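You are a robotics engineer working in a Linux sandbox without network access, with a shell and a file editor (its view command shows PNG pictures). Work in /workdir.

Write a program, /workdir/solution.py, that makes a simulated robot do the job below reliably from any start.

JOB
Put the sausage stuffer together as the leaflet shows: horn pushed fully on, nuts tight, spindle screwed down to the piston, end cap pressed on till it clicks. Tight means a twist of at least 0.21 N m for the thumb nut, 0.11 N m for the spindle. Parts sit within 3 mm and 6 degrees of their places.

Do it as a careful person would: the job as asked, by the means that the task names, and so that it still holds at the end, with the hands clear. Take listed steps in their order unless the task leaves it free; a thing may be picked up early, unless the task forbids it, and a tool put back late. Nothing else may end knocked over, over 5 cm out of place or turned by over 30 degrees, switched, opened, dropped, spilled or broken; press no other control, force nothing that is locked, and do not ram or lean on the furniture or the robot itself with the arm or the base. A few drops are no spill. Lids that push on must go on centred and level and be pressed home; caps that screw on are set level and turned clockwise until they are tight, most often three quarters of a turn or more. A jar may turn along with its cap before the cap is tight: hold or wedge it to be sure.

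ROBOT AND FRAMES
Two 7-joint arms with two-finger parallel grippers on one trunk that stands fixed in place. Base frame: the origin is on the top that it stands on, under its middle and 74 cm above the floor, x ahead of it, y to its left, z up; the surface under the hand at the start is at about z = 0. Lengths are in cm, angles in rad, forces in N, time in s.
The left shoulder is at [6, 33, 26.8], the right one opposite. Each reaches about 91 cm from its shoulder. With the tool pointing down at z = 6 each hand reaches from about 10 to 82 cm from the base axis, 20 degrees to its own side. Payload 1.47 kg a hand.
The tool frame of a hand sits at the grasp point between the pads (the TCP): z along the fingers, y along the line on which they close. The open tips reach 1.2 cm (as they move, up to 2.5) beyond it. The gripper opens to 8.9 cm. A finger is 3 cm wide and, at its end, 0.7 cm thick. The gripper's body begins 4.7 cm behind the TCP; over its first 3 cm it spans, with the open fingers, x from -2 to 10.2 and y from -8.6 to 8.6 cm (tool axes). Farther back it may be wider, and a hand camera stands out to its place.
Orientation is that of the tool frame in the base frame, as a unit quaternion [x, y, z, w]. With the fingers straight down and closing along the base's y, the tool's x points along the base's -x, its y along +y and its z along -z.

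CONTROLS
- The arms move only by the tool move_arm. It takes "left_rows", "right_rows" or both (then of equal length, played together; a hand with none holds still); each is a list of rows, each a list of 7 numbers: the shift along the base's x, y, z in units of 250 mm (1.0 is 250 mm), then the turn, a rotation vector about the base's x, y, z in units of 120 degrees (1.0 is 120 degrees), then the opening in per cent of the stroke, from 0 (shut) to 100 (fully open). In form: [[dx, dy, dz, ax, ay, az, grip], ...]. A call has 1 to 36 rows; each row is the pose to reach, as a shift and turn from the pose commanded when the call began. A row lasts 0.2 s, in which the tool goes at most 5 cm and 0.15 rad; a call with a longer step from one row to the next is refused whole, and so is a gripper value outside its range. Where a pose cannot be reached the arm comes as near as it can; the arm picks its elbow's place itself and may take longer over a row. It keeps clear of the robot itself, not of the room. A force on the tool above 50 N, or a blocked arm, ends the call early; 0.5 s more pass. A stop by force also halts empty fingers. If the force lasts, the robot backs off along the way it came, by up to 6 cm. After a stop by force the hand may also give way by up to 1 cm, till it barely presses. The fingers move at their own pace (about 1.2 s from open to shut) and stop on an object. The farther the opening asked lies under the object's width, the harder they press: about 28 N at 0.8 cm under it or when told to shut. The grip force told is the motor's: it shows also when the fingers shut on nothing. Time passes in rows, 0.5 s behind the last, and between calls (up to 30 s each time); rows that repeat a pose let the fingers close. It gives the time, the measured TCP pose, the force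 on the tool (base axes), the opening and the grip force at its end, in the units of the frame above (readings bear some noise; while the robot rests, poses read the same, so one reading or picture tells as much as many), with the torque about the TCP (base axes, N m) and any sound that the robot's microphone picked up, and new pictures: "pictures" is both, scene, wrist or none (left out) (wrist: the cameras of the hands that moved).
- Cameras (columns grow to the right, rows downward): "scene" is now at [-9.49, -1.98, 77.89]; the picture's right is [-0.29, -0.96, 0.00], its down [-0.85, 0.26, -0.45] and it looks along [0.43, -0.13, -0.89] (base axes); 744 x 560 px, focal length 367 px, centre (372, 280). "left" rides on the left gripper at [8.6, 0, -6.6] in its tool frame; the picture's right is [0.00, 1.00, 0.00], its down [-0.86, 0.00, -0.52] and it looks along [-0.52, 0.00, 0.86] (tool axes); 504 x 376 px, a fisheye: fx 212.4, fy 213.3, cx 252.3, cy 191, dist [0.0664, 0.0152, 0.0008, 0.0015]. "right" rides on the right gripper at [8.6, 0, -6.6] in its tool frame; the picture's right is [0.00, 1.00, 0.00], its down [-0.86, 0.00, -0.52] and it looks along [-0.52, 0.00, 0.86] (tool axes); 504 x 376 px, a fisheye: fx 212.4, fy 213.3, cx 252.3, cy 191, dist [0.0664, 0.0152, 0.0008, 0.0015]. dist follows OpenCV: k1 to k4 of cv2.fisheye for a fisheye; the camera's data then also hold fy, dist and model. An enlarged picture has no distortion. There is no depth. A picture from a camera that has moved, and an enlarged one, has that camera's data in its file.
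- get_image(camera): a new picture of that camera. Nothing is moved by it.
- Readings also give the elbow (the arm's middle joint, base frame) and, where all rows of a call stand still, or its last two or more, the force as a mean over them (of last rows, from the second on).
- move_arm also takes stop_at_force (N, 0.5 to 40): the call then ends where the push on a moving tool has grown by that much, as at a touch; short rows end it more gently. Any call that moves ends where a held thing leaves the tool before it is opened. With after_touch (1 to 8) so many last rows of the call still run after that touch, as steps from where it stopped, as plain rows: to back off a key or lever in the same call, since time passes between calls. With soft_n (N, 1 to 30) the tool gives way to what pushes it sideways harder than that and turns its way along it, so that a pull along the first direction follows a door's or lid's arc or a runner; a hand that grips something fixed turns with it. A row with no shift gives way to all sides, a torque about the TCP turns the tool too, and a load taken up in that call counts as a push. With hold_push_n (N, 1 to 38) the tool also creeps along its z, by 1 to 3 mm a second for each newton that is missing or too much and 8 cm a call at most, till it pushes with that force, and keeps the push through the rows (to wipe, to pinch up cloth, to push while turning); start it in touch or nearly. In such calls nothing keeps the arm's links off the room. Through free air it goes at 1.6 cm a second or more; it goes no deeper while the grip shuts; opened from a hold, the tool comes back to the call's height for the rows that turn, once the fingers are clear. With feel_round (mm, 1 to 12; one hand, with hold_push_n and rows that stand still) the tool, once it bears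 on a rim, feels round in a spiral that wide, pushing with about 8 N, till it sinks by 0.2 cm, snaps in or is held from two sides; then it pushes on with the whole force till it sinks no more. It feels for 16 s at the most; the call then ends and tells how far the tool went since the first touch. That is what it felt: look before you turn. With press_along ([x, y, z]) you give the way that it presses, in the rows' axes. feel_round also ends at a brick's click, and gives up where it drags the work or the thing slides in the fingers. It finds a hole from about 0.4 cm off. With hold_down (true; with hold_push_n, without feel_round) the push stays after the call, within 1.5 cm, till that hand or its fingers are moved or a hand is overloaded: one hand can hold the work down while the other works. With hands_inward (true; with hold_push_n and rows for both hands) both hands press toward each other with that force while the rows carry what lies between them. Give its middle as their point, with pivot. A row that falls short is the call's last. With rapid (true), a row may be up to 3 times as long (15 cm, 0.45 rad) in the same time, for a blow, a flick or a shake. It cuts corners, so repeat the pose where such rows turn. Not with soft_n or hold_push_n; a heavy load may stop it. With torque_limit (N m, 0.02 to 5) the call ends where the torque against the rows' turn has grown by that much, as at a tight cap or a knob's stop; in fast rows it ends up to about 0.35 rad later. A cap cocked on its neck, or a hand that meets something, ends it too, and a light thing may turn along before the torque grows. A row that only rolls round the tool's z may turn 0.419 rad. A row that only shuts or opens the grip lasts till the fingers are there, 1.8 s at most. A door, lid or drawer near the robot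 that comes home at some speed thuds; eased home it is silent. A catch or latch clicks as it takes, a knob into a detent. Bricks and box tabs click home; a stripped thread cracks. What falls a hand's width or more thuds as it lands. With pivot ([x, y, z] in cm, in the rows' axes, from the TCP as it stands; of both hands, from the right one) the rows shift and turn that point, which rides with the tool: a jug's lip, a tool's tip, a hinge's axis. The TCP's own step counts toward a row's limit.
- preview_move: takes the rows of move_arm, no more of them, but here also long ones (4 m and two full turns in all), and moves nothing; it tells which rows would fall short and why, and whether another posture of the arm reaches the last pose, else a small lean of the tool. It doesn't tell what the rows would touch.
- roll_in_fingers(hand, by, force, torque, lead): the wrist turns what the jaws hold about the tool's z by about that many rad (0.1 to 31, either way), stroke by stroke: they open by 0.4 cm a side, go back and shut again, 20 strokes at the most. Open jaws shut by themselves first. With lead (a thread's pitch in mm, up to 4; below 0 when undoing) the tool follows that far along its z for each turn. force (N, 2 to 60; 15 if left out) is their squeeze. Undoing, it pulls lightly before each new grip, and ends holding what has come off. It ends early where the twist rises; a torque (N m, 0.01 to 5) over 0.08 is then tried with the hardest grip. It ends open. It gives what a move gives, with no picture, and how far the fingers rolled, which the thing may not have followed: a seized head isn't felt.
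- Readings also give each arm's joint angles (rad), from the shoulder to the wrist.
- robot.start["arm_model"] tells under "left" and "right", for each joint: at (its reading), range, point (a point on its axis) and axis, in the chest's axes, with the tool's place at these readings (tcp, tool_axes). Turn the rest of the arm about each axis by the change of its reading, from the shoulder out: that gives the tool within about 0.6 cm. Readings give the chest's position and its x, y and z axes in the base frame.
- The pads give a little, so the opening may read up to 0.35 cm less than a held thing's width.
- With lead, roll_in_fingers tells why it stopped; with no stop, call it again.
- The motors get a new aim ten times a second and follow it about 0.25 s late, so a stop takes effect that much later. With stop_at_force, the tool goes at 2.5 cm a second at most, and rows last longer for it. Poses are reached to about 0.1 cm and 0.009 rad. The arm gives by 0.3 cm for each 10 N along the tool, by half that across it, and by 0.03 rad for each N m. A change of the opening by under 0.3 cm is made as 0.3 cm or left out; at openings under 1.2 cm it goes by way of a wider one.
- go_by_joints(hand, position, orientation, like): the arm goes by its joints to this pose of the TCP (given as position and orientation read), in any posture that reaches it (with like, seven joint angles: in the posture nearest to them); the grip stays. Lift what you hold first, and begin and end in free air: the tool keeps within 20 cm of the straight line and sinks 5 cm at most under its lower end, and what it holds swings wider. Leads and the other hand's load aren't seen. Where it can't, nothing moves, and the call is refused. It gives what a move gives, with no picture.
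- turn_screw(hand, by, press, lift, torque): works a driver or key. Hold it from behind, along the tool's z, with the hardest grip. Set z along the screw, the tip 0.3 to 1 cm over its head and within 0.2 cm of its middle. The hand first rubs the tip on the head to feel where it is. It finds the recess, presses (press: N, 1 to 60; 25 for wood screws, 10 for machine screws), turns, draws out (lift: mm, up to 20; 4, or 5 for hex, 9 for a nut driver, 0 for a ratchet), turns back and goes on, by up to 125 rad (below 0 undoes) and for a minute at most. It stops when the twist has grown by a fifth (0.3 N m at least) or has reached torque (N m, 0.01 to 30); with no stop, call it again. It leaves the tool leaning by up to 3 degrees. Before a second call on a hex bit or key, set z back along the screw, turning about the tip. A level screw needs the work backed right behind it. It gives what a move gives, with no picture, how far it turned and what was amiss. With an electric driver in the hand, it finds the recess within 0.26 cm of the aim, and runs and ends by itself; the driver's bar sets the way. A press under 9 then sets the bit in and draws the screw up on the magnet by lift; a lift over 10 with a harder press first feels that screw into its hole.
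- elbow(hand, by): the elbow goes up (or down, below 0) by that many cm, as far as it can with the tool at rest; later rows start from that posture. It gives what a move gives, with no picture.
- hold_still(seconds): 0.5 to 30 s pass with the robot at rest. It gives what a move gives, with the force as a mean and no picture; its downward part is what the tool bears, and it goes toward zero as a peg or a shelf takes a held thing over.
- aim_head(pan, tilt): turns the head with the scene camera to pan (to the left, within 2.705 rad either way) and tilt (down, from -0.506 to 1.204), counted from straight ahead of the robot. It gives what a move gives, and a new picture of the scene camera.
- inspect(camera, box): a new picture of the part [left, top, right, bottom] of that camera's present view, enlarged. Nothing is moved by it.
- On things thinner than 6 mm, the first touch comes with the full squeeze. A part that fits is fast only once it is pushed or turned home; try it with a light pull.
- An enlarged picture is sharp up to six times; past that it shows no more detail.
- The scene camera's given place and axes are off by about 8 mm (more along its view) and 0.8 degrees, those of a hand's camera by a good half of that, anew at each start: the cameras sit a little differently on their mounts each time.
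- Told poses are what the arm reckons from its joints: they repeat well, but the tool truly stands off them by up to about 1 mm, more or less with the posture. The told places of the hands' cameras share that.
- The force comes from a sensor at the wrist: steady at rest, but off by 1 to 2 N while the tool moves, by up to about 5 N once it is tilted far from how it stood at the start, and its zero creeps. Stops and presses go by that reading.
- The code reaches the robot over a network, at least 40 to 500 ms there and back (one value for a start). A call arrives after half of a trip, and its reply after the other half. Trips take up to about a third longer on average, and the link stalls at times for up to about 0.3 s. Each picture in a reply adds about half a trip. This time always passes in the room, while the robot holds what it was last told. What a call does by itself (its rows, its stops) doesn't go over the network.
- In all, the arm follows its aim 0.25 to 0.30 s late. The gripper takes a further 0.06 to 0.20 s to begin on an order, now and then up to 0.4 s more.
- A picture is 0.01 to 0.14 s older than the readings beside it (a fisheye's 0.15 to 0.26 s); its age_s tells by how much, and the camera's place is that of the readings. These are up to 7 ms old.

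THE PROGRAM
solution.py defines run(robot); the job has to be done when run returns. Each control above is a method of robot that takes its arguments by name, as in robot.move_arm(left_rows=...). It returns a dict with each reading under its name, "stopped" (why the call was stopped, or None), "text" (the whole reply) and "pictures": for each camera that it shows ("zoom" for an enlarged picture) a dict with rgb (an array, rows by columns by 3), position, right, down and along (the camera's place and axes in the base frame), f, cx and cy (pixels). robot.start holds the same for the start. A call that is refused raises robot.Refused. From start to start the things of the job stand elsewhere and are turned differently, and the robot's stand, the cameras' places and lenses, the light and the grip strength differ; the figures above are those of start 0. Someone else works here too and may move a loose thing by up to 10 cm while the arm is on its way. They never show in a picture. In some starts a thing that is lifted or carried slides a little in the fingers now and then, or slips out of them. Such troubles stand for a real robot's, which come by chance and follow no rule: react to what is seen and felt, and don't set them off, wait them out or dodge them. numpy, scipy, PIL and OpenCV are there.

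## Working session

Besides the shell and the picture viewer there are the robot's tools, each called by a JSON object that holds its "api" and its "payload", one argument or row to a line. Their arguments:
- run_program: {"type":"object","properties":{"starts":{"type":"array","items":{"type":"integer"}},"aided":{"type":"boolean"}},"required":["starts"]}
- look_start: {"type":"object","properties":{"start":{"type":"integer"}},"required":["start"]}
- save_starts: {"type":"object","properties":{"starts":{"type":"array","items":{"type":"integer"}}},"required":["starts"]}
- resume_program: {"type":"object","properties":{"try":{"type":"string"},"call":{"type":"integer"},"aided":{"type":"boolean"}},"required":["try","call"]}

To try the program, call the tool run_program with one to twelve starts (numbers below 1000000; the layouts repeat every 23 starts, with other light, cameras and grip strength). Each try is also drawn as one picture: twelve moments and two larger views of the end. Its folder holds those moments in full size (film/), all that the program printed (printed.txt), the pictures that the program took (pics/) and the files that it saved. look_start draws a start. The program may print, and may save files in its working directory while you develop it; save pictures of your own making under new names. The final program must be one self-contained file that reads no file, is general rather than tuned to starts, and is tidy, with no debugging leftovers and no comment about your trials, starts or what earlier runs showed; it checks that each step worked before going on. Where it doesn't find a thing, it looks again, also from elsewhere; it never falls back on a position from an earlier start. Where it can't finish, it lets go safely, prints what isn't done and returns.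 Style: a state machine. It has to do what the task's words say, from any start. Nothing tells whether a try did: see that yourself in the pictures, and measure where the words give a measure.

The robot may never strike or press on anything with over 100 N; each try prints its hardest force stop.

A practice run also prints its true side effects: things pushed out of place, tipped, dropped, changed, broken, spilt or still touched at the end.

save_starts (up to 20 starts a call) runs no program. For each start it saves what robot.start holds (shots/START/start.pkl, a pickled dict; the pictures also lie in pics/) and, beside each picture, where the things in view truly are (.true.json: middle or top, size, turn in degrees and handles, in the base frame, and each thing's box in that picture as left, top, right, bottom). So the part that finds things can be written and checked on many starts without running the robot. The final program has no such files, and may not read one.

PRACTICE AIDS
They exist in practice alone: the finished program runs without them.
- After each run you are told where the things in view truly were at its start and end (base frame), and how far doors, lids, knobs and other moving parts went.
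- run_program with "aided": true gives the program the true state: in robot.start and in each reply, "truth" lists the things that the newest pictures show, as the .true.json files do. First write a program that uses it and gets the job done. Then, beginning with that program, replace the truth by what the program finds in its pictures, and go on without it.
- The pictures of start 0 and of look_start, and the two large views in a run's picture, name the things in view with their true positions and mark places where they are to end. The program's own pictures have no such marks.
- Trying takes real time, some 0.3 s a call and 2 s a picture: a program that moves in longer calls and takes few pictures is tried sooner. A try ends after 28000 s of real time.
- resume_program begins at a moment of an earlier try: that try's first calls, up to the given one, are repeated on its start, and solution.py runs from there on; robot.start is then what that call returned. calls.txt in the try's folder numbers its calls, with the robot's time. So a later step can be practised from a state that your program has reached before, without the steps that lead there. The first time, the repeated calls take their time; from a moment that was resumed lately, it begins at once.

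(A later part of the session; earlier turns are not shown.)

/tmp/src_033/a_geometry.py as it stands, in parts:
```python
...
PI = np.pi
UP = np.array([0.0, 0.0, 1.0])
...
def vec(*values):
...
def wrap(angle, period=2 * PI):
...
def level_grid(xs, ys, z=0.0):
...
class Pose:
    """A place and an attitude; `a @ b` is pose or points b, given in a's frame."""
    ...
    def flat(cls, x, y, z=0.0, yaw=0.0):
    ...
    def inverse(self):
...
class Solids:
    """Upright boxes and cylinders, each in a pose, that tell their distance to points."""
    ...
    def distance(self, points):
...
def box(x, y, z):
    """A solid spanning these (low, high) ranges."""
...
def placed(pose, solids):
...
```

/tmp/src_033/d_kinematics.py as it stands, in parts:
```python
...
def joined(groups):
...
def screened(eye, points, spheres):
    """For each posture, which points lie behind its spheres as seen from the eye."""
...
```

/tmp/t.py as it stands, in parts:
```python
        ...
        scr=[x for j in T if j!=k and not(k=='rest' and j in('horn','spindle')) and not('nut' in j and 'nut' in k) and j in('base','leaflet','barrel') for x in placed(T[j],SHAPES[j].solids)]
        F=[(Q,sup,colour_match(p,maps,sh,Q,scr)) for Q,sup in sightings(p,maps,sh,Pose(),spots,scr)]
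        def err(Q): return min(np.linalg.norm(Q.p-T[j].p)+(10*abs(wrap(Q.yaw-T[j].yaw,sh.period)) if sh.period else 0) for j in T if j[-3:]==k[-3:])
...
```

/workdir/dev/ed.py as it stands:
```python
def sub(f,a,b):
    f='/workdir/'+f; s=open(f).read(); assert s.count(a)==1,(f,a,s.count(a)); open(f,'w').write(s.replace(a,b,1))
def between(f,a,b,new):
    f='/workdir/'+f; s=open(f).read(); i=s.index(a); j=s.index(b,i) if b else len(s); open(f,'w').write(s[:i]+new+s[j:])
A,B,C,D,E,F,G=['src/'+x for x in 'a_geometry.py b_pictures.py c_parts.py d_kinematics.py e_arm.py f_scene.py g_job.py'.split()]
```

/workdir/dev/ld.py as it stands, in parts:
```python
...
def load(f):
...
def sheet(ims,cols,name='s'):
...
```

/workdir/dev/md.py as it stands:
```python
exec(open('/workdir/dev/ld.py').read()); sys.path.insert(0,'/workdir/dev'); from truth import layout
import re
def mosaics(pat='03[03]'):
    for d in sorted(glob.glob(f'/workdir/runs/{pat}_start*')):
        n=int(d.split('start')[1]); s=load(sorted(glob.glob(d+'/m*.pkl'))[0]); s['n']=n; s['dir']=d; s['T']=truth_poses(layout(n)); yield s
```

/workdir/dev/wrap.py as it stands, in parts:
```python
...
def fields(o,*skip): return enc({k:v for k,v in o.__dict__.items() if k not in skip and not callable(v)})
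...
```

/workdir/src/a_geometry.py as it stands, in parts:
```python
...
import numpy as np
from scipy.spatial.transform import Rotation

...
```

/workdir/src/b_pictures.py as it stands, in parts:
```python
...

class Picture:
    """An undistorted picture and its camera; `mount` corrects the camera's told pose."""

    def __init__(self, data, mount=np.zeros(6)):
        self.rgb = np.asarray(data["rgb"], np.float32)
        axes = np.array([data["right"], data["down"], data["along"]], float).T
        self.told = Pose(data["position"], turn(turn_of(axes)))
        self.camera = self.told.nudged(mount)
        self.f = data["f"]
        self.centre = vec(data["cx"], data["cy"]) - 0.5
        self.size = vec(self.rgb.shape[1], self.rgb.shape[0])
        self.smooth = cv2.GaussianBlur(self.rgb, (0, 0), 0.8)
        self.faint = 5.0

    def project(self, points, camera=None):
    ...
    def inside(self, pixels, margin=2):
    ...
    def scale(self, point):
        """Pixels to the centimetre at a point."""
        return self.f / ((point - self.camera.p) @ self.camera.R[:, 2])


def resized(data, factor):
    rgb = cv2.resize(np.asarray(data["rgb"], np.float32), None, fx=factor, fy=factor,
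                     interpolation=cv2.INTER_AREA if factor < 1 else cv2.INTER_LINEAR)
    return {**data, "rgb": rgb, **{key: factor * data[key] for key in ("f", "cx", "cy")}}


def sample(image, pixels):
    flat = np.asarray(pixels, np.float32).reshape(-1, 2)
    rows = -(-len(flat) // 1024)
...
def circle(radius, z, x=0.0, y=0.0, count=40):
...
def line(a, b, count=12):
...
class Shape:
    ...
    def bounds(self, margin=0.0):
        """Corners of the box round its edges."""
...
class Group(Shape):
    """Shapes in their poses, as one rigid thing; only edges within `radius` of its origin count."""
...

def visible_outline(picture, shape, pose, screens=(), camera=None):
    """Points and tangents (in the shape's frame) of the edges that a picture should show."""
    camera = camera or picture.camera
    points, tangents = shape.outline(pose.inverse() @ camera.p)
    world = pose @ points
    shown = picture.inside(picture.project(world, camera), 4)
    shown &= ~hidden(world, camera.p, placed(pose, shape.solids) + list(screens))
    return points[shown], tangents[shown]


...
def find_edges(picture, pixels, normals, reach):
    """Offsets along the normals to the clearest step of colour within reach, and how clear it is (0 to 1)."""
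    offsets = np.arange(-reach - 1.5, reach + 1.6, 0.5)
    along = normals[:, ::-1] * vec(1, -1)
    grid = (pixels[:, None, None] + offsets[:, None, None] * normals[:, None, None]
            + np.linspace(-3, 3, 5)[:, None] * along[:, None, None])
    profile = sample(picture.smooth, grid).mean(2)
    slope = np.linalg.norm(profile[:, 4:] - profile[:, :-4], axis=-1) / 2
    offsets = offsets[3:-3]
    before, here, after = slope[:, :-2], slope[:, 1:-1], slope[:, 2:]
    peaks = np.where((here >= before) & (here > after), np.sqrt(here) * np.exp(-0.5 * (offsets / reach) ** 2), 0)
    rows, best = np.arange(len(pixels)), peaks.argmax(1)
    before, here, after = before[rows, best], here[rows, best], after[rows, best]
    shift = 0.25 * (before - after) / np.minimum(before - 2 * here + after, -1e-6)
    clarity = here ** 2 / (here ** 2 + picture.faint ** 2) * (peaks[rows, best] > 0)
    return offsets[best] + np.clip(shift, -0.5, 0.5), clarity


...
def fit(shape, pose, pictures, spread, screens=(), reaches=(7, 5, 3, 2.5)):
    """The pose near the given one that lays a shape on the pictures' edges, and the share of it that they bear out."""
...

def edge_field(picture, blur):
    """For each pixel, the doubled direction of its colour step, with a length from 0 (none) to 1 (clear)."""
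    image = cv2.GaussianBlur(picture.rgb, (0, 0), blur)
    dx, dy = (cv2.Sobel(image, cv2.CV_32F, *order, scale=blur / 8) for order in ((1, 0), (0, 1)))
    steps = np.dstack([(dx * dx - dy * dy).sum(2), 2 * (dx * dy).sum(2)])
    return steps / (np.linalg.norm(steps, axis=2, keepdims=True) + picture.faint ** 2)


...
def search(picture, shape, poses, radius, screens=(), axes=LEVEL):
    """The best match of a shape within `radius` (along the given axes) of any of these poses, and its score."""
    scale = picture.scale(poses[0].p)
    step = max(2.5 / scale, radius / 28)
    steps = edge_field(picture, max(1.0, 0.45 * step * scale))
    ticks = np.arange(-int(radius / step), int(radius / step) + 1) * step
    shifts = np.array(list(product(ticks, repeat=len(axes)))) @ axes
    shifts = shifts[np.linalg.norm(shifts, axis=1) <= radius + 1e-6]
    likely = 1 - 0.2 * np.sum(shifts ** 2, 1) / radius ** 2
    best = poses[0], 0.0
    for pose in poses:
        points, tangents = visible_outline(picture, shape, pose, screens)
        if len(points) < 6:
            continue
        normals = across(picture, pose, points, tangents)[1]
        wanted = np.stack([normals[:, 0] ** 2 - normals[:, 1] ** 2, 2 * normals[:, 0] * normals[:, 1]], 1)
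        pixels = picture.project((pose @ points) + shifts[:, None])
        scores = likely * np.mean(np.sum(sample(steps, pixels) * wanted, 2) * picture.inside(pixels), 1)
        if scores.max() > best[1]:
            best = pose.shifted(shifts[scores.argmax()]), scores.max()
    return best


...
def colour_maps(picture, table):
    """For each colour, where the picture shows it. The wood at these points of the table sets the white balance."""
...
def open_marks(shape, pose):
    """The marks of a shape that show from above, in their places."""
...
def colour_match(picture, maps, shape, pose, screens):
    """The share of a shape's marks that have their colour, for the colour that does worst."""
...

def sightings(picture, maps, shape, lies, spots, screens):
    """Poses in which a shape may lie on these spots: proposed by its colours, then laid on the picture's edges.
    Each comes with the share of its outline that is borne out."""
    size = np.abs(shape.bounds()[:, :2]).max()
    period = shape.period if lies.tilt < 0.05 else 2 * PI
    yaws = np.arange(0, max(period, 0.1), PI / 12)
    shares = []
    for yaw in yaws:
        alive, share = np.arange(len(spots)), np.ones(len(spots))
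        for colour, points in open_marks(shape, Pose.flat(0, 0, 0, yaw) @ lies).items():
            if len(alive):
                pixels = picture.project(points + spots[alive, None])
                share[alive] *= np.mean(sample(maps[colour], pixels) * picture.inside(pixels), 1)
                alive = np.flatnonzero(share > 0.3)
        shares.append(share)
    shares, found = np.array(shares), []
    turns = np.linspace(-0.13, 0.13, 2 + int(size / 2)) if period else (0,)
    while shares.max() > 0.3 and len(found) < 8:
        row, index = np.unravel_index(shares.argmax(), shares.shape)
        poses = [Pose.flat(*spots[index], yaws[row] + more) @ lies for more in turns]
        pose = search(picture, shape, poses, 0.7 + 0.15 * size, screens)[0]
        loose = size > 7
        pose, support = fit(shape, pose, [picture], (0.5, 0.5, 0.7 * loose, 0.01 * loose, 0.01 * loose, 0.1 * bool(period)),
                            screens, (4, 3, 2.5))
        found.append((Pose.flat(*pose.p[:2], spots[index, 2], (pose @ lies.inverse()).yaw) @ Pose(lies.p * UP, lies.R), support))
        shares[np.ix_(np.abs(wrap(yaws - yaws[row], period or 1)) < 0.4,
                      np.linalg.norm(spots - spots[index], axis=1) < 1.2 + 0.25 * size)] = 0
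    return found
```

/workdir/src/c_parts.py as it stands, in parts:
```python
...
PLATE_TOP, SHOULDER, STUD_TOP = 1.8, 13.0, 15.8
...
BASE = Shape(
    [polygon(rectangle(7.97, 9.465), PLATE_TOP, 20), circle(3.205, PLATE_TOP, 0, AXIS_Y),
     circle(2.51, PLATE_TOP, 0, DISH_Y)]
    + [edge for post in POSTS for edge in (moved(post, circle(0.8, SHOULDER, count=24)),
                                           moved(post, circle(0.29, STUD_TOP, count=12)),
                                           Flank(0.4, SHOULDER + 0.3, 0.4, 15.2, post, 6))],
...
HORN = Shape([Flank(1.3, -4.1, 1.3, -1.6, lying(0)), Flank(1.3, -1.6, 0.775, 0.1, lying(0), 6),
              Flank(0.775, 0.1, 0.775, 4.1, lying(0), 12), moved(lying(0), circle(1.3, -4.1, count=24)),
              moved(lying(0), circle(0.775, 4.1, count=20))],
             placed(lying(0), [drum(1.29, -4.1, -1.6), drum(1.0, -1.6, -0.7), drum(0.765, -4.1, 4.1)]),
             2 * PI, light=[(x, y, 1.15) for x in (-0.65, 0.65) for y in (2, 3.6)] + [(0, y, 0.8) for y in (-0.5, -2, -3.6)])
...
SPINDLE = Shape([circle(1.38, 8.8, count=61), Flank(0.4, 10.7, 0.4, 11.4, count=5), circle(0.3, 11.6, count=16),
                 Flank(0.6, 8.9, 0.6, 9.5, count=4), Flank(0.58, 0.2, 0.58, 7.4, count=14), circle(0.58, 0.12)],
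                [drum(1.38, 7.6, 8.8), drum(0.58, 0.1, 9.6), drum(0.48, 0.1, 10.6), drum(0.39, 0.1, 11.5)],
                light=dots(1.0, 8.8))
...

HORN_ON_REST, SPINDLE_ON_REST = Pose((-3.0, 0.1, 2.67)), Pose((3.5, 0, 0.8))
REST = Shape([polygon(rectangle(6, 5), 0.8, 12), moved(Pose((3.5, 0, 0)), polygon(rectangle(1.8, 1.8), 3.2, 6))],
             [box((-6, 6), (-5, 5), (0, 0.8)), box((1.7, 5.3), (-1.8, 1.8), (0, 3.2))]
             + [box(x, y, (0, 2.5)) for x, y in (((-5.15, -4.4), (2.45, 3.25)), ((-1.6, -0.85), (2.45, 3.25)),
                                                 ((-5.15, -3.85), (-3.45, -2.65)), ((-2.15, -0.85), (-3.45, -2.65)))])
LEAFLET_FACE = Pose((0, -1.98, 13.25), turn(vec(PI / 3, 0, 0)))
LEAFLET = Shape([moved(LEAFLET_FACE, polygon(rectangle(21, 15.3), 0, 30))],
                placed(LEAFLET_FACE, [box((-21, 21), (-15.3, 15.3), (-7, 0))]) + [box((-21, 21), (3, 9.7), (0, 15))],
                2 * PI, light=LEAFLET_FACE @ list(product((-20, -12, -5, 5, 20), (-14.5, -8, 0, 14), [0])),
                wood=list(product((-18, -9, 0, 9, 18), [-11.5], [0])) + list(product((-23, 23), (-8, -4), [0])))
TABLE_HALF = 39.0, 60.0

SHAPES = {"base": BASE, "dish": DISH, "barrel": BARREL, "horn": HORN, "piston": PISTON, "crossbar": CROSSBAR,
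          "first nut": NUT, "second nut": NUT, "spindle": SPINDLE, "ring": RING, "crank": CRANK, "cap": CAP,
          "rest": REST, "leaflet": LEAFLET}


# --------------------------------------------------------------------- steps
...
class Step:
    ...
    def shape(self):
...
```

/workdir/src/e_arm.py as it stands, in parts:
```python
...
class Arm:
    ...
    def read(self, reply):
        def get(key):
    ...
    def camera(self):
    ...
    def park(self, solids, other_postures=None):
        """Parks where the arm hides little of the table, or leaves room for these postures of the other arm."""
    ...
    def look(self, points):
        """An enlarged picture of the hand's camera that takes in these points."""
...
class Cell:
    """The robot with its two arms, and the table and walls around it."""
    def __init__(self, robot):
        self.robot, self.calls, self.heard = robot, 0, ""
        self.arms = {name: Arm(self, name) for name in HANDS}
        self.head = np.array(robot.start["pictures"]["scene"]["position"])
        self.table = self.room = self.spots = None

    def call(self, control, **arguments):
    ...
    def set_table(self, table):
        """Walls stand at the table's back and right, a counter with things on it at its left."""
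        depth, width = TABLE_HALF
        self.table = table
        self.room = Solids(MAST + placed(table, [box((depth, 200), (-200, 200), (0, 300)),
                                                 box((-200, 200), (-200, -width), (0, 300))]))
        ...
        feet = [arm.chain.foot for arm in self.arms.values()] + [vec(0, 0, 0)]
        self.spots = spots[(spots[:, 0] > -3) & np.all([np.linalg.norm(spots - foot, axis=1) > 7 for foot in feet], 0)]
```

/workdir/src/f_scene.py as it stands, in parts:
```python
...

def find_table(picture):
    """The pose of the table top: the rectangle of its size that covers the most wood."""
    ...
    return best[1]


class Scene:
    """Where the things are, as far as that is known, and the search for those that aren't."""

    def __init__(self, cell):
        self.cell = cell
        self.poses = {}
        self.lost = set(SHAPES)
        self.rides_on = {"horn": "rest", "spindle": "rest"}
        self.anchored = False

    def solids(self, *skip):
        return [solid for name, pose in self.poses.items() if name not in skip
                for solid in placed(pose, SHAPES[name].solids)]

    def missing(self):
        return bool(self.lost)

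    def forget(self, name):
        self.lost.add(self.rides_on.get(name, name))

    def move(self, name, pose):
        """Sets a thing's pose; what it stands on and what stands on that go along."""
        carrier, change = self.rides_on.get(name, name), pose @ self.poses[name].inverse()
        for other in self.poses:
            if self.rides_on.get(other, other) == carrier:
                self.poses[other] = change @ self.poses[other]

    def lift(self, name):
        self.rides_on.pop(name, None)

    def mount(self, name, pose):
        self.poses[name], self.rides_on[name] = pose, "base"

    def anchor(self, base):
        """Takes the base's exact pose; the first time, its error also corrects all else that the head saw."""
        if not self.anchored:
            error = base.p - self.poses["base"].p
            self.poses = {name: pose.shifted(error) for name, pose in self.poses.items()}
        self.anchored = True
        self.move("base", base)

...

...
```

```bash
cd /workdir; cat > /tmp/e6.py <<'EOF'
exec(open('/workdir/dev/ed.py').read())
between(B,'def sightings',None,'''def proposals(picture, maps, shape, attitudes, spots):
    """How well the colours on and round a shape fit, for each of its attitudes on each of these spots."""
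    def share(colour, points, where):
        pixels = picture.project(points + where[:, None])
        return np.mean(sample(maps[colour], pixels) * picture.inside(pixels), 1) if len(where) else np.zeros(0)

    rim = shape.bounds(1.5)[[0, 2, 4, 6]] * vec(1, 1, 0)
    rim = np.r_[rim, (rim + rim[[1, 3, 0, 2]]) / 2]
    scores = np.zeros((len(attitudes), len(spots)))
    for row, attitude in zip(scores, attitudes):
        marks = open_marks(shape, attitude)
        alive, score = np.arange(len(spots)), np.ones(len(spots))
        for colour, points in marks.items():
            for some, least in ((points[::3], 0.1), (points, 0.4)):
                match = share(colour, some, spots[alive])
                alive, score, match = alive[match > least], score[match > least], match[match > least]
            score = np.minimum(score, match)
        row[alive] = score * (1 - 0.8 * share(next(iter(marks)), attitude @ rim, spots[alive]))
    return scores


def sightings(picture, maps, shape, lies, spots, screens):
    """Poses in which a shape may lie on these spots: proposed by its colours, then laid on the picture's edges.
    Each comes with the share of its outline that is borne out."""
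    size = np.abs(shape.bounds()[:, :2]).max()
    period = shape.period if lies.tilt < 0.05 else 2 * PI
    yaws = np.arange(0, max(period, 0.1), PI / 12)
    scores = proposals(picture, maps, shape, [Pose.flat(0, 0, 0, yaw) @ lies for yaw in yaws], spots)
    turns = np.linspace(-0.13, 0.13, 2 + int(size / 2)) if period else (0,)
    spread = np.r_[0.5, 0.5, vec(0.7, 0.01, 0.01) * (size > 7), 0.1 * bool(period)]
    found, least = [], max(0.3, 0.55 * scores.max(initial=0))
    while scores.max(initial=0) > least and len(found) < 8:
        row, index = np.unravel_index(scores.argmax(), scores.shape)
        poses = [Pose.flat(*spots[index], yaws[row] + more) @ lies for more in turns]
        pose = search(picture, shape, poses, 0.7 + 0.15 * size, screens)[0]
        pose, support = fit(shape, pose, [picture], spread, screens, (4, 3, 2.5))
        pose = pose @ lies.inverse()
        found.append((Pose.flat(*pose.p[:2], spots[index, 2], pose.yaw) @ lies, support))
        scores[np.ix_(np.abs(wrap(yaws - yaws[row], period or 1)) < 0.4,
                      np.linalg.norm(spots - spots[index], axis=1) < 1.2 + 0.25 * size)] = 0
    return found
''')
sub(B,'''    steps = edge_field(picture, max(1.0, 0.45 * step * scale))
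''','''    steps = picture.edge_field(max(1.0, round(0.45 * step * scale)))
''')
between(B,'def edge_field(picture','LEVEL = ','')
sub(B,'''        self.faint = 5.0
''','''        self.fields = {}
''')
sub(B,'picture.faint','FAINT')
sub(B,'class Picture:','FAINT = 5.0         # a step of colour, per pixel, that half counts as an edge\n\n\nclass Picture:')
sub(B,'''        return self.f / ((point - self.camera.p) @ self.camera.R[:, 2])
''','''        return self.f / ((point - self.camera.p) @ self.camera.R[:, 2])

    def edge_field(self, blur):
        """For each pixel, the doubled direction of its colour step, with a length from 0 (none) to 1 (clear)."""
        if blur not in self.fields:
            image = cv2.GaussianBlur(self.rgb, (0, 0), blur)
            dx, dy = (cv2.Sobel(image, cv2.CV_32F, *order, scale=blur / 8) for order in ((1, 0), (0, 1)))
            steps = np.dstack([(dx * dx - dy * dy).sum(2), 2 * (dx * dy).sum(2)])
            self.fields[blur] = steps / (np.linalg.norm(steps, axis=2, keepdims=True) + FAINT ** 2)
        return self.fields[blur]
''')
sub(B,'max(1.0, round(0.45 * step * scale))','round(0.9 * step * scale) / 2')
EOF
python /tmp/e6.py; sed -i "s/F=\[(Q,sup/sp=spots[Solids(scr).distance(spots+.3*UP)>0] if k not in('base','leaflet') else spots; F=[(Q,sup/; s/Pose(),spots,scr)/Pose(),sp,scr)/" /tmp/t.py; cp /tmp/t.py dev/t17.py
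OMP_NUM_THREADS=1 python /tmp/t.py 0 > /tmp/o1 & OMP_NUM_THREADS=1 python /tmp/t.py 1; wait; cat /tmp/o1
```

```text
101 flet 78 e0.5/26|base 74 e0.0/26|rest 83 e0.0/31|rrel   --   / 0|sbar 93 e0.1/30|rank 87 e0.2/32|ston 86 e0.0/51|dish 99 e0.0/52| nut 90 e0.0/46|ring 94 e0.0/35|cap 85 e0.1/68 12
103 flet 79 e0.4/27|base 72 e0.0/39|rest 80 e0.2/25|rrel 74 e0.3/ 0|sbar 89 e0.0/35|rank 84 e0.3/27|ston 84 e0.2/27|dish   --   /49| nut 95 e0.2/61|ring 91 e0.2/34|cap 88 e0.2/67 14
105 flet   --   /26|base 74 e0.0/31|rest 80 e0.2/20|rrel   --   / 0|sbar 94 e0.3/31|rank 90 e0.1/27|ston 88 e0.2/31|dish   --   /36| nut 90 e0.2/52|ring 94 e0.1/34|cap 84 e0.2/50 13
107 flet   --   /37|base 69 e0.0/37|rest 84 e0.2/22|rrel 66 e0.1/ 0|sbar 91 e0.3/32|rank 85 e0.1/10|ston 81 e0.0/37|dish 94 e0.1/49| nut 94 e0.1/59|ring 91 e0.2/35|cap 86 e0.1/61 12
109 flet 81 e0.4/42|base 77 e0.0/36|rest 80 e0.1/27|rrel 68 e0.2/ 0|sbar 76 e0.2/33|rank 89 e0.1/17|ston   --   /49|dish 97 e0.0/29| nut 87 e0.0/62|ring 89 e0.1/36|cap 84 e0.1/47 13
111 flet 81 e0.8/31|base 77 e0.0/32|rest 79 e0.1/28|rrel   --   / 0|sbar 87 e0.2/32|rank 76 e0.4/ 1|ston 86 e0.3/50|dish 91 e0.1/54| nut 93 e0.2/69|ring 87 e0.0/38|cap 79 e0.2/66 11
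113 flet   --   /27|base 75 e0.0/33|rest 80 e0.2/39|rrel 72 e0.2/ 0|sbar 91 e0.1/31|rank 86 e0.2/31|ston 89 e0.1/55|dish 96 e0.1/47| nut 91 e0.2/45|ring 94 e0.1/39|cap 85 e0.1/69 12
115 flet 28 e1.3/24|base 75 e0.0/30|rest 84 e0.2/39|rrel   --   / 1|sbar 84 e0.5/34|rank 81 e0.2/27|ston   --   /49|dish 89 e0.2/30| nut 89 e0.2/66|ring 90 e0.2/40|cap 74 e0.2/67 12
117 flet 79 e0.5/20|base 72 e0.0/32|rest   --   /28|rrel 75 e0.1/ 0|sbar 77 e0.4/25|rank   --   /22|ston 92 e0.1/54|dish 90 e0.1/56| nut 87 e0.2/58|ring 86 e0.0/39|cap 71 e0.1/40 11
119 flet 77 e0.4/25|base 74 e0.0/31|rest 80 e0.1/38|rrel   --   / 0|sbar 92 e0.3/27|rank 76 e0.4/31|ston 88 e0.1/50|dish 97 e0.1/60| nut 91 e0.1/64|ring 88 e0.2/38|cap 86 e0.1/71 12
121 flet   --   /36|base 56 e0.1/31|rest   --   /32|rrel   --   / 0|sbar   --   /67|rank   --   /25|ston 87 e1.4/46|dish 67 e1.0/45| nut 86 e1.1/56|ring 93 e0.7/32|cap 54 e0.5/66 12
123 flet   --   /30|base 81 e0.0/29|rest   --   /28|rrel   --   / 0|sbar 89 e0.1/31|rank 83 e0.2/25|ston 83 e0.1/54|dish 93 e0.1/54| nut 84 e0.2/52|ring 89 e0.2/40|cap 79 e0.1/70 11
```

```bash
cd /workdir; cat > /tmp/t.py <<'EOF'
src=open('/workdir/dev/t17.py').read(); exec(src[:src.index('for s in list')])
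ims=[]
M={s['n']:s for s in mosaics() if s['n'] in(105,107,113,101,111,117,123)}
for n,k in ((105,'leaflet'),(107,'leaflet'),(113,'leaflet'),(101,'barrel'),(111,'barrel'),(117,'rest'),(123,'rest'),(117,'crank')):
    s=M[n]; p=s['pic']; T=s['T']; tb=s['table']
    seen,sup=fit(BASE,search(p,BASE,[T['base']],3.5)[0],[p],(1,1,1,.015,.015,.03)); p.camera=T['base']@seen.inverse()@p.camera
    spots=tb@level_grid(np.arange(-38,38,.5),np.arange(-59,59,.5)).reshape(-1,3); spots=spots[spots[:,0]>-3]
    maps=colour_maps(p,spots[::20]); sh=Group([(REST,Pose()),(HORN,HORN_ON_REST),(SPINDLE,SPINDLE_ON_REST)]) if k=='rest' else SHAPES[k]
    yaws=np.arange(24)*PI/12; S=proposals(p,maps,sh,[Pose.flat(0,0,0,y) for y in yaws],spots); near=np.linalg.norm(spots-T[k].p,axis=1)<2; ny=np.abs(wrap(yaws-T[k].yaw))<.2
    r,i=np.unravel_index(S.argmax(),S.shape)
    print(n,k,'true score %.2f'%S[np.ix_(ny,near)].max(),'best %.2f'%S.max(),'at',(spots[i]-T[k].p).round(1),np.degrees(wrap(yaws[r]-T[k].yaw)).round(),{c:sample(maps[c],p.project(P)).round(1) for c,P in open_marks(sh,T[k]).items()} if k!='leaflet' else '')
    im=(np.dstack([maps['light'],maps['light']*.7+maps['black']*.3+maps['brass'],maps['light']*.7+maps['meat']*.6+maps['red']+maps['brass']])*255).clip(0,255).astype(np.uint8)
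    for c,P in open_marks(sh,T[k]).items():
        for u in p.project(P): cv2.circle(im,tuple(u.astype(int).tolist()),3,(0,255,0),-1)
    h=400 if k=='leaflet' else 150; u=p.project(T[k]@vec(0,0,5)).astype(int); ims.append(cv2.resize(im[max(u[1]-h,0):u[1]+h,u[0]-h:u[0]+h],(300,300)))
sheet(ims,4)
EOF
OMP_NUM_THREADS=1 python /tmp/t.py
```

```text
105 leaflet true score 0.60 best 0.73 at [-1.7  7.4  0. ] -22.0 
107 leaflet true score 0.66 best 0.70 at [-0.5  6.6  0. ] 0.0 
113 leaflet true score 0.62 best 0.70 at [-2.2  7.   0. ] -16.0 
101 barrel true score 0.90 best 1.00 at [57.2  2.2  0. ] -35.0 {'meat': array([1., 1., 1., 1., 1., 1., 1., 1.], dtype=float32), 'light': array([1., 1., 1., 1., 1.], dtype=float32)}
111 barrel true score 0.90 best 1.00 at [40.8 24.7  0. ] -62.0 {'meat': array([1., 1., 1., 1., 1., 1., 1., 1.], dtype=float32), 'light': array([1., 1., 1., 1., 1.], dtype=float32)}
117 rest true score 0.79 best 0.90 at [10.3 40.4  0. ] 0.0 {'light': array([1. , 1. , 1. , 1. , 1. , 1. , 1. , 1. , 1. , 0.2, 1. , 1. , 1. , 1. , 1. ], dtype=float32)}
123 rest true score 0.73 best 0.90 at [15.2 42.4  0. ] -4.0 {'light': array([1. , 1. , 1. , 1. , 1. , 1. , 1. , 1. , 1. , 0.4, 1. , 1. , 1. , 1. , 1. ], dtype=float32)}
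117 crank true score 0.00 best 0.98 at [ 45.4 -56.3   0. ] 28.0 {'black': array([0., 0., 0., 0., 0., 0., 0., 0.], dtype=float32), 'light': array([1., 1., 1., 1., 1., 1., 1., 1., 1.], dtype=float32)}
```

View /workdir/pics/s.png

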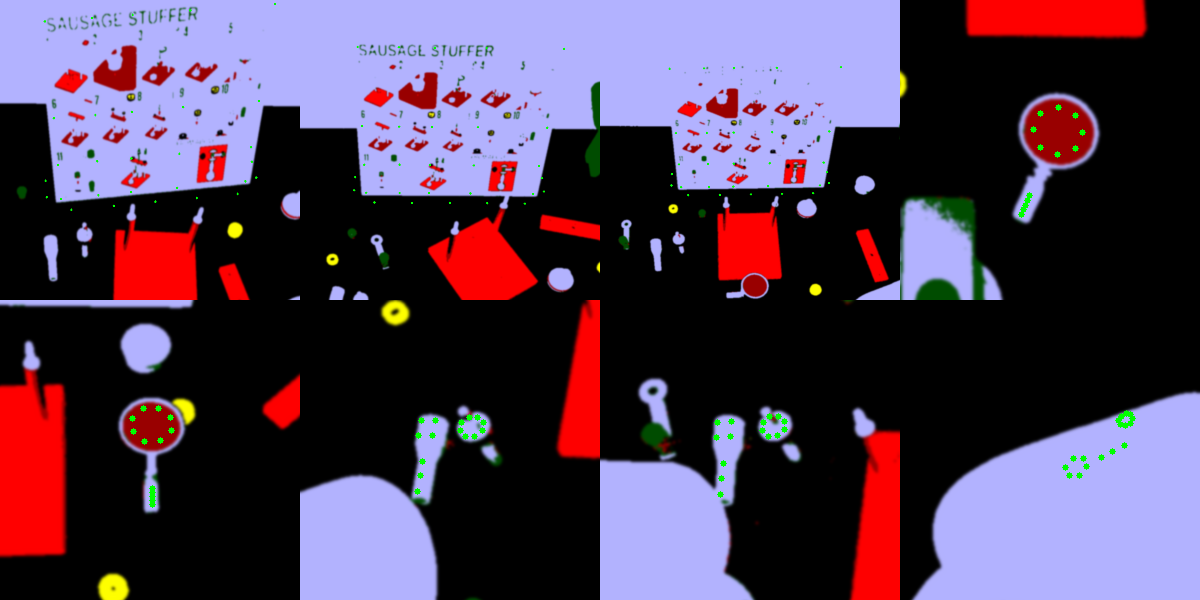

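```bash
cd /workdir; cat > /tmp/e7.py <<'EOF'
exec(open('/workdir/dev/ed.py').read())
between(C,'                2 * PI, light=LEAFLET_FACE','TABLE_HALF','''                2 * PI, light=LEAFLET_FACE @ np.r_[line((-23, -14.3, 0), (23, -14.3, 0), 6)[0],
                                                   list(product((-20, 20), (-14, -11, -8), [0]))],
                wood=np.r_[line((-23, -11.3, 0), (23, -11.3, 0), 6)[0], list(product((-22.5, 22.5), (-9.5, -8, -6), [0]))])
''')
sub(C,'((-2.15, -0.85), (-3.45, -2.65)))])','((-2.15, -0.85), (-3.45, -2.65)))],\n             wood=list(product((-5.7, -0.3, 0.7, 5.7), (-4.5, -1, 4.5), [0.8])))')
sub(B,'''        row[alive] = score * (1 - 0.8 * share(next(iter(marks)), attitude @ rim, spots[alive]))
''','''        around = 0 if "wood" in marks else share(next(iter(marks)), Pose.flat(0, 0, 0, attitude.yaw) @ rim, spots[alive])
        row[alive] = score * (1 - 0.8 * around)
''')
sub(B,'len(found) < 8','len(found) < 10')
between(F,'class Scene:',None,'''class Scene:
    """Where the things are, as far as that is known, and the search for those that aren't."""

    def __init__(self, cell):
        self.cell = cell
        self.poses = {}
        self.rides_on = {"horn": "rest", "spindle": "rest"}
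        self.lost = {name: None for name in SHAPES if name not in self.rides_on}    # with where they were last
        self.held = None        # the name of the part that a hand has
        self.anchored = False   # whether a hand's camera has measured the base
        self.skew = None        # what corrects the head camera's told pose
        self.doubt = None       # for each of the cell's spots, how much it is worth a closer look

    def solids(self, *skip):
        return [solid for name, pose in self.poses.items() if name not in skip and name != self.held
                for solid in placed(pose, SHAPES[name].solids)]

    def carrier(self, name):
        return self.rides_on.get(name, name)

    def known_solids(self):
        return self.solids(*(name for name in self.poses if self.carrier(name) in self.lost))

    def forget(self, name):
        name = self.carrier(name)
        if name not in self.rides_on.values():
            self.poses[name].p[2] = 0
        self.lost[name] = self.poses[name].p * vec(1, 1, 0)

    def move(self, name, pose):
        """Sets a thing's pose; what it stands on and what stands on that go along."""
        change = pose @ self.poses[name].inverse()
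        for other in self.poses:
            if self.carrier(other) == self.carrier(name):
                self.poses[other] = change @ self.poses[other]

    def lift(self, name):
        self.rides_on.pop(name, None)
        self.held = name

    def mount(self, name, pose):
        self.poses[name], self.rides_on[name] = pose, "base"

    def anchor(self, base):
        """Takes the base's exact pose. The head can then be set right by it, so all else is to be measured anew."""
        self.move("base", base)
        self.anchored = True
        self.lost.update({name: None for name in SHAPES if name not in self.rides_on and name != "base"})

    def free_spots(self, name):
        """Spots on the table, near the base, with room for a part and the hand round it."""
        cell = self.cell
        spots, size = cell.spots, np.linalg.norm(SHAPES[name].bounds()[:, :2], axis=1).max()
        room = np.minimum(Solids(self.solids(name)).distance(spots + UP), cell.room.distance(spots) - 10) - size
        edge = np.min(TABLE_HALF - np.abs(cell.table.inverse() @ spots)[:, :2], 1) - size
        reach = np.array([np.linalg.norm(spots - arm.chain.foot, axis=1) for arm in cell.arms.values()])
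        awkward = np.maximum(7 - room, 0) + np.maximum(np.abs(reach - 44) - 19, 0).sum(0)
        cost = np.linalg.norm(spots - self.poses["base"].p, axis=1) + 5 * awkward
        cost[(room < 2.5) | (edge < 4)] = np.inf
        return spots[np.argsort(cost)[:12]]

    # ---- finding things in a picture

    def members(self, name):
        """A thing and those that stand on it, each with its pose in the thing's frame."""
        riders = [other for other, carrier in self.rides_on.items() if carrier == name]
        if name == "rest":
            return {name: Pose(), **{other: ON_REST[other] for other in riders}}
        return {name: Pose(), **{other: self.poses[name].inverse() @ self.poses[other] for other in riders}}

    def figure(self, name):
        members = self.members(name)
        return Group([(SHAPES[other], pose) for other, pose in members.items()]) if len(members) > 1 else SHAPES[name]

    def floor(self, spots):
        """The spots, lifted onto the base's plate where they lie on it."""
        if "base" in self.lost:
            return spots
        on_plate = np.all(np.abs(self.poses["base"].inverse() @ spots)[:, :2] < (7.7, 9.2), 1)
        return spots + PLATE_TOP * on_plate[:, None] * UP

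    def hidden(self, picture, points, screens, margin):
        """Which points the robot or the known things hide from a camera."""
        centres, radii = self.cell.body()
        far = np.linalg.norm(centres[0] - picture.camera.p, axis=1) > radii + 12
        return (~picture.inside(picture.project(points))
                | screened(picture.camera.p, points, (centres[:, far], radii[far] + margin))[0]
                | covered(picture, points, self.known_solids() + screens, margin))

    def detect(self, picture, spots, screens=(), trusted=True):
        """Looks for the lost things on these spots of a picture, the large ones first. Unless the picture is
        `trusted`, a thing doesn't count at the very place where a closer look has just missed it."""
        maps = colour_maps(picture, spots[::20])
        for names in (("leaflet", "base"), SHAPES, SHAPES):
            level = self.floor(spots)
            level = level[~self.hidden(picture, level + 0.5 * UP, list(screens), -1.0)]
            before, sighted = len(self.lost), []
            for name in [name for name in names if name in self.lost]:
                shape, others = self.figure(name), self.known_solids() + list(screens)
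                for lies in [Pose()] + FALLS.get(name, []) * (self.lost[name] is not None):
                    sighted += [(support * colour_match(picture, maps, shape, pose, others), name, pose, support)
                                for pose, support in sightings(picture, maps, shape, lies, level, others)]
            for score, name, pose, support in sorted(sighted, key=lambda sighting: -sighting[0]):
                if name not in self.lost or score < FOUND:
                    continue
                shape, others = self.figure(name), self.known_solids()
                missed = not trusted and self.lost[name] is not None and np.linalg.norm(pose.p - self.lost[name]) < 1
                if (not missed and Solids(others).distance(Solids(placed(pose, shape.solids)).centre).min() > 0.1
                        and support * colour_match(picture, maps, shape, pose, others + list(screens)) > FOUND):
                    self.poses.update({other: pose @ own for other, own in self.members(name).items()})
                    del self.lost[name]
            if names is SHAPES and len(self.lost) in (0, before):
                break
        return maps

    # ---- the head's search

    def overview(self):
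        """The head's view of the whole table, pieced together from enlarged pictures."""
        whole = self.cell.call("aim_head", pan=0.0, tilt=1.2)["pictures"]["scene"]
        picture, zoom = Picture(whole), 3
        pixels = picture.project(np.concatenate([self.cell.spots, self.cell.spots + 12 * UP]))
        low, high = np.maximum(pixels.min(0) - 10, 0), np.minimum(pixels.max(0) + 10, picture.size)
        tile = (picture.size / zoom).astype(int)
        rgb = cv2.resize(picture.rgb, None, fx=zoom, fy=zoom)
        centre = (picture.centre + 0.5) * zoom - 0.5
        for corner in product(*(np.linspace(a, max(a, b - side), int(np.ceil((b - a) / (side - 4))))
                                for a, b, side in zip(low, high, tile))):
            corner = np.minimum(corner, picture.size - tile).astype(int)
            part = Picture(self.cell.zoom("scene", corner, corner + tile))
            scale = zoom * picture.f / part.f
            cv2.warpAffine(part.rgb, np.c_[scale * np.eye(2), centre - scale * part.centre], rgb.shape[1::-1], rgb,
                           borderMode=cv2.BORDER_TRANSPARENT)
        return Picture({**whole, "rgb": rgb, "f": zoom * whole["f"], "cx": zoom * whole["cx"], "cy": zoom * whole["cy"]})

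    def clear_view(self):
        cell = self.cell
        if cell.table is None:
            whole = cell.call("aim_head", pan=0.0, tilt=1.2)["pictures"]["scene"]
            cell.head = np.array(whole["position"])
            cell.set_table(find_table(Picture(whole)))
        unknown = [] if "leaflet" in self.poses else [box((-150, 150), (-150, 150), (0, 24))]
        for arm in cell.arms.values():
            arm.park(self.solids() + cell.counter + unknown)

    def survey(self, picture):
        """Looks for the lost things in the head's picture, and notes where a hand should look for those left."""
        cell = self.cell
        if self.anchored and self.skew is None and "base" not in self.lost:
            base = self.poses["base"]
            seen = search(picture, BASE, [base @ Pose.flat(0, 0, 0, yaw) for yaw in (0, -0.02, 0.02, -0.04, 0.04)], 4.0)[0]
            seen, support = fit(BASE, seen, [picture], (1, 1, 1, 0.015, 0.015, 0.03))
            if support > FOUND:
                self.skew = base @ seen.inverse()
        picture.camera = (self.skew or Pose()) @ picture.camera
        patches = cell.spots[:, None] + cell.table.R @ UP * 0 + patch(1.5, 0.5) @ cell.table.R.T
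        maps = self.detect(picture, patches.reshape(-1, 3), trusted=False)
        if self.lost and self.anchored:
            hidden = self.hidden(picture, patches.reshape(-1, 3), [], 1.0).reshape(len(patches), -1)
            strange = (sample(maps["wood"], picture.project(patches)) < 0.3) & ~hidden
            self.doubt = 0.03 + hidden.mean(1) + 20 * np.minimum(strange.mean(1), 0.3)
            self.doubt *= Solids(self.known_solids()).distance(cell.spots + 2.5 * UP) > 0
            self.doubt /= 1 + (np.linalg.norm(cell.spots - self.poses["base"].p, axis=1) / 35) ** 6
            for place in self.lost.values():
                if place is not None:
                    self.doubt *= 1 + 30 / (1 + (np.linalg.norm(cell.spots - place, axis=1) / 10) ** 4)

    def most_doubtful(self, radius):
        """The middle of the patch of table that is most worth a closer look."""
        spots = self.cell.spots
        nearness = 1 / (1 + (np.linalg.norm(spots[:, None] - spots, axis=2) / radius) ** 4)
        weights = self.doubt * nearness[(nearness @ self.doubt).argmax()]
        return weights @ spots / weights.sum()
''')
sub(F,'cell.spots[:, None] + cell.table.R @ UP * 0 + patch(1.5, 0.5) @ cell.table.R.T','cell.patches')
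sub(F,'        patches = cell.patches\n','        patches = cell.patches\n')
sub(F,'def find_table','FOUND = 0.48        # least product of the shares of a thing\'s outline and colours that a picture has to bear out\n\n\ndef find_table')
sub(C,'HORN_ON_REST, SPINDLE_ON_REST = Pose((-3.0, 0.1, 2.67)), Pose((3.5, 0, 0.8))','ON_REST = {"horn": Pose((-3.0, 0.1, 2.67)), "spindle": Pose((3.5, 0, 0.8))}')
sub(C,'"rest": REST, "leaflet": LEAFLET}\n','"rest": REST, "leaflet": LEAFLET}\nFALLS = {}\n')
sub(B,'def visible_outline','''def covered(picture, points, solids, margin):
    """Like `hidden`, for many points: those within `margin` of a solid's image that don't lie in front of it."""
    pixels, eye = picture.project(points), picture.camera.p
    depth, behind = np.linalg.norm(points - eye, axis=1), np.zeros(len(points), bool)
    for pose, half, radius in solids:
        corners = np.array(list(product(*zip(-half, half))))
        hull = pose @ (corners[:, None] + circle(radius, 0, count=12)[0]).reshape(-1, 3)
        if ((hull - eye) @ picture.camera.R[:, 2]).min() > 0.5:
            sides = ConvexHull(picture.project(hull)).equations
            inside = (pixels @ sides[:, :2].T + sides[:, 2]).max(1) < margin * picture.scale(pose.p)
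            behind |= inside & (points[:, 2] < hull[:, 2].max())
    return behind


def visible_outline''')
sub(B,'''    pixels, eye = picture.project(points), picture.camera.p
    depth, behind = np.linalg.norm(points - eye, axis=1), np.zeros(len(points), bool)
''','''    pixels, behind = picture.project(points), np.zeros(len(points), bool)
''')
sub(B,'if ((hull - eye) @ picture','if ((hull - picture.camera.p) @ picture')
sub(B,'''those within `margin` of a solid's image that don't lie in front of it."""''','''those within `margin` of a solid's image that lie lower than its top."""''')
sub(A,'from scipy.spatial.transform','from scipy.spatial import ConvexHull\nfrom scipy.spatial.transform')
sub(E,'''        self.table = self.room = self.spots = None
''','''        self.table = self.room = self.counter = self.spots = self.patches = None
''')
sub(E,'''for foot in feet], 0)]
''','''for foot in feet], 0)]
        ticks = np.arange(-1.25, 1.5, 0.5)
        self.patches = self.spots[:, None] + level_grid(ticks, ticks).reshape(-1, 3) @ table.R.T

    def body(self):
        """Spheres that fill out the robot."""
        mast = np.arange(0, 62, 3.0)[:, None] * UP
        return joined([arm.body() for arm in self.arms.values()] + [(mast[None], np.full(len(mast), 4.2))])
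''')
EOF
python /tmp/e7.py; cat > dev/t18.py <<'EOF'
"""offline test of Scene.survey on saved mosaics: t18.py 0|1 [pattern]"""
exec(open('/workdir/dev/md.py').read())
class R: pass
def scene_of(s):
    r=R(); r.start=pickle.load(open(s['dir']+'/start.pkl','rb')); c=Cell(r); c.set_table(s['table'])
    for h,a in c.arms.items(): a.q=s['q'][h]
    return Scene(c)
def errs(sc,T,lim):
    out=[]
    for k,Q in sc.poses.items():
        if sc.carrier(k) in sc.lost or k in sc.rides_on: continue
        per=sc.figure(k).period; e=min(np.linalg.norm(Q.p-T[j].p) for j in T if j[-3:]==k[-3:]); y=abs(wrap(Q.yaw-T[k].yaw,per)) if per else 0
        if e>lim or y>.06: out.append(f'{k} {e:.1f}/{np.degrees(y):.0f}')
    return out
if __name__=='__main__':
  for s in list(mosaics(*sys.argv[2:]))[int(sys.argv[1])::2]:
    t0=time.time(); sc=scene_of(s); T=s['T']; p=s['pic']; sc.survey(p); a=(list(sc.lost),errs(sc,T,3))
    if 'base' in sc.lost: print(s['n'],a); continue
    sc.anchor(T['base']); sc.survey(p)
    print(s['n'],'first',a if a[1] or 'leaflet' in a[0] else '','skew' if sc.skew else 'NOSKEW','lost',list(sc.lost),'err',errs(sc,T,.5),end=' ')
    left=[k for k in T if k in sc.lost or 'nut' in k and any('nut' in j for j in sc.lost) and min([np.linalg.norm(sc.poses[j].p-T[k].p) for j in sc.poses if 'nut' in j and j not in sc.lost]+[9])>2]; n=0
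    while left and n<8:
        m=sc.most_doubtful(9); n+=1; sc.doubt*=np.where(np.linalg.norm(sc.cell.spots-m,axis=1)<12,.01,1); left=[k for k in left if np.linalg.norm(T[k].p-m)>12]
    print('looks',n,left or '',round(time.time()-t0),flush=True)
EOF
export OMP_NUM_THREADS=1; python dev/t18.py 0 > /tmp/o1 2>&1 & python dev/t18.py 1; wait; cat /tmp/o1
```

```text
101 (['base', 'ring', 'rest'], [])
103 first  skew lost ['dish', 'crank', 'cap', 'rest', 'barrel'] err [] looks 8 ['dish'] 34
105 (['base', 'dish', 'barrel', 'second nut', 'ring', 'rest'], ['leaflet 4.7/0', 'first nut 3.1/0', 'cap 3.6/0', 'piston 3.5/0'])
107 first  skew lost ['crank', 'cap'] err [] looks 4  26
109 (['base', 'piston', 'crossbar', 'ring', 'rest'], [])
111 first (['barrel', 'first nut', 'second nut'], ['dish 30.0/0']) skew lost ['barrel', 'first nut', 'second nut', 'dish'] err ['leaflet 0.5/1'] looks 4  20
113 (['base', 'barrel'], ['cap 66.8/0'])
115 (['base', 'barrel', 'piston', 'crossbar', 'ring', 'rest'], [])
117 first  skew lost ['barrel', 'crank', 'rest'] err [] looks 7  29
119 (['base', 'second nut'], [])
121 (['base', 'barrel', 'crank', 'rest'], ['cap 27.3/0'])
123 first  skew lost ['barrel', 'crossbar', 'rest'] err [] looks 8  28
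```

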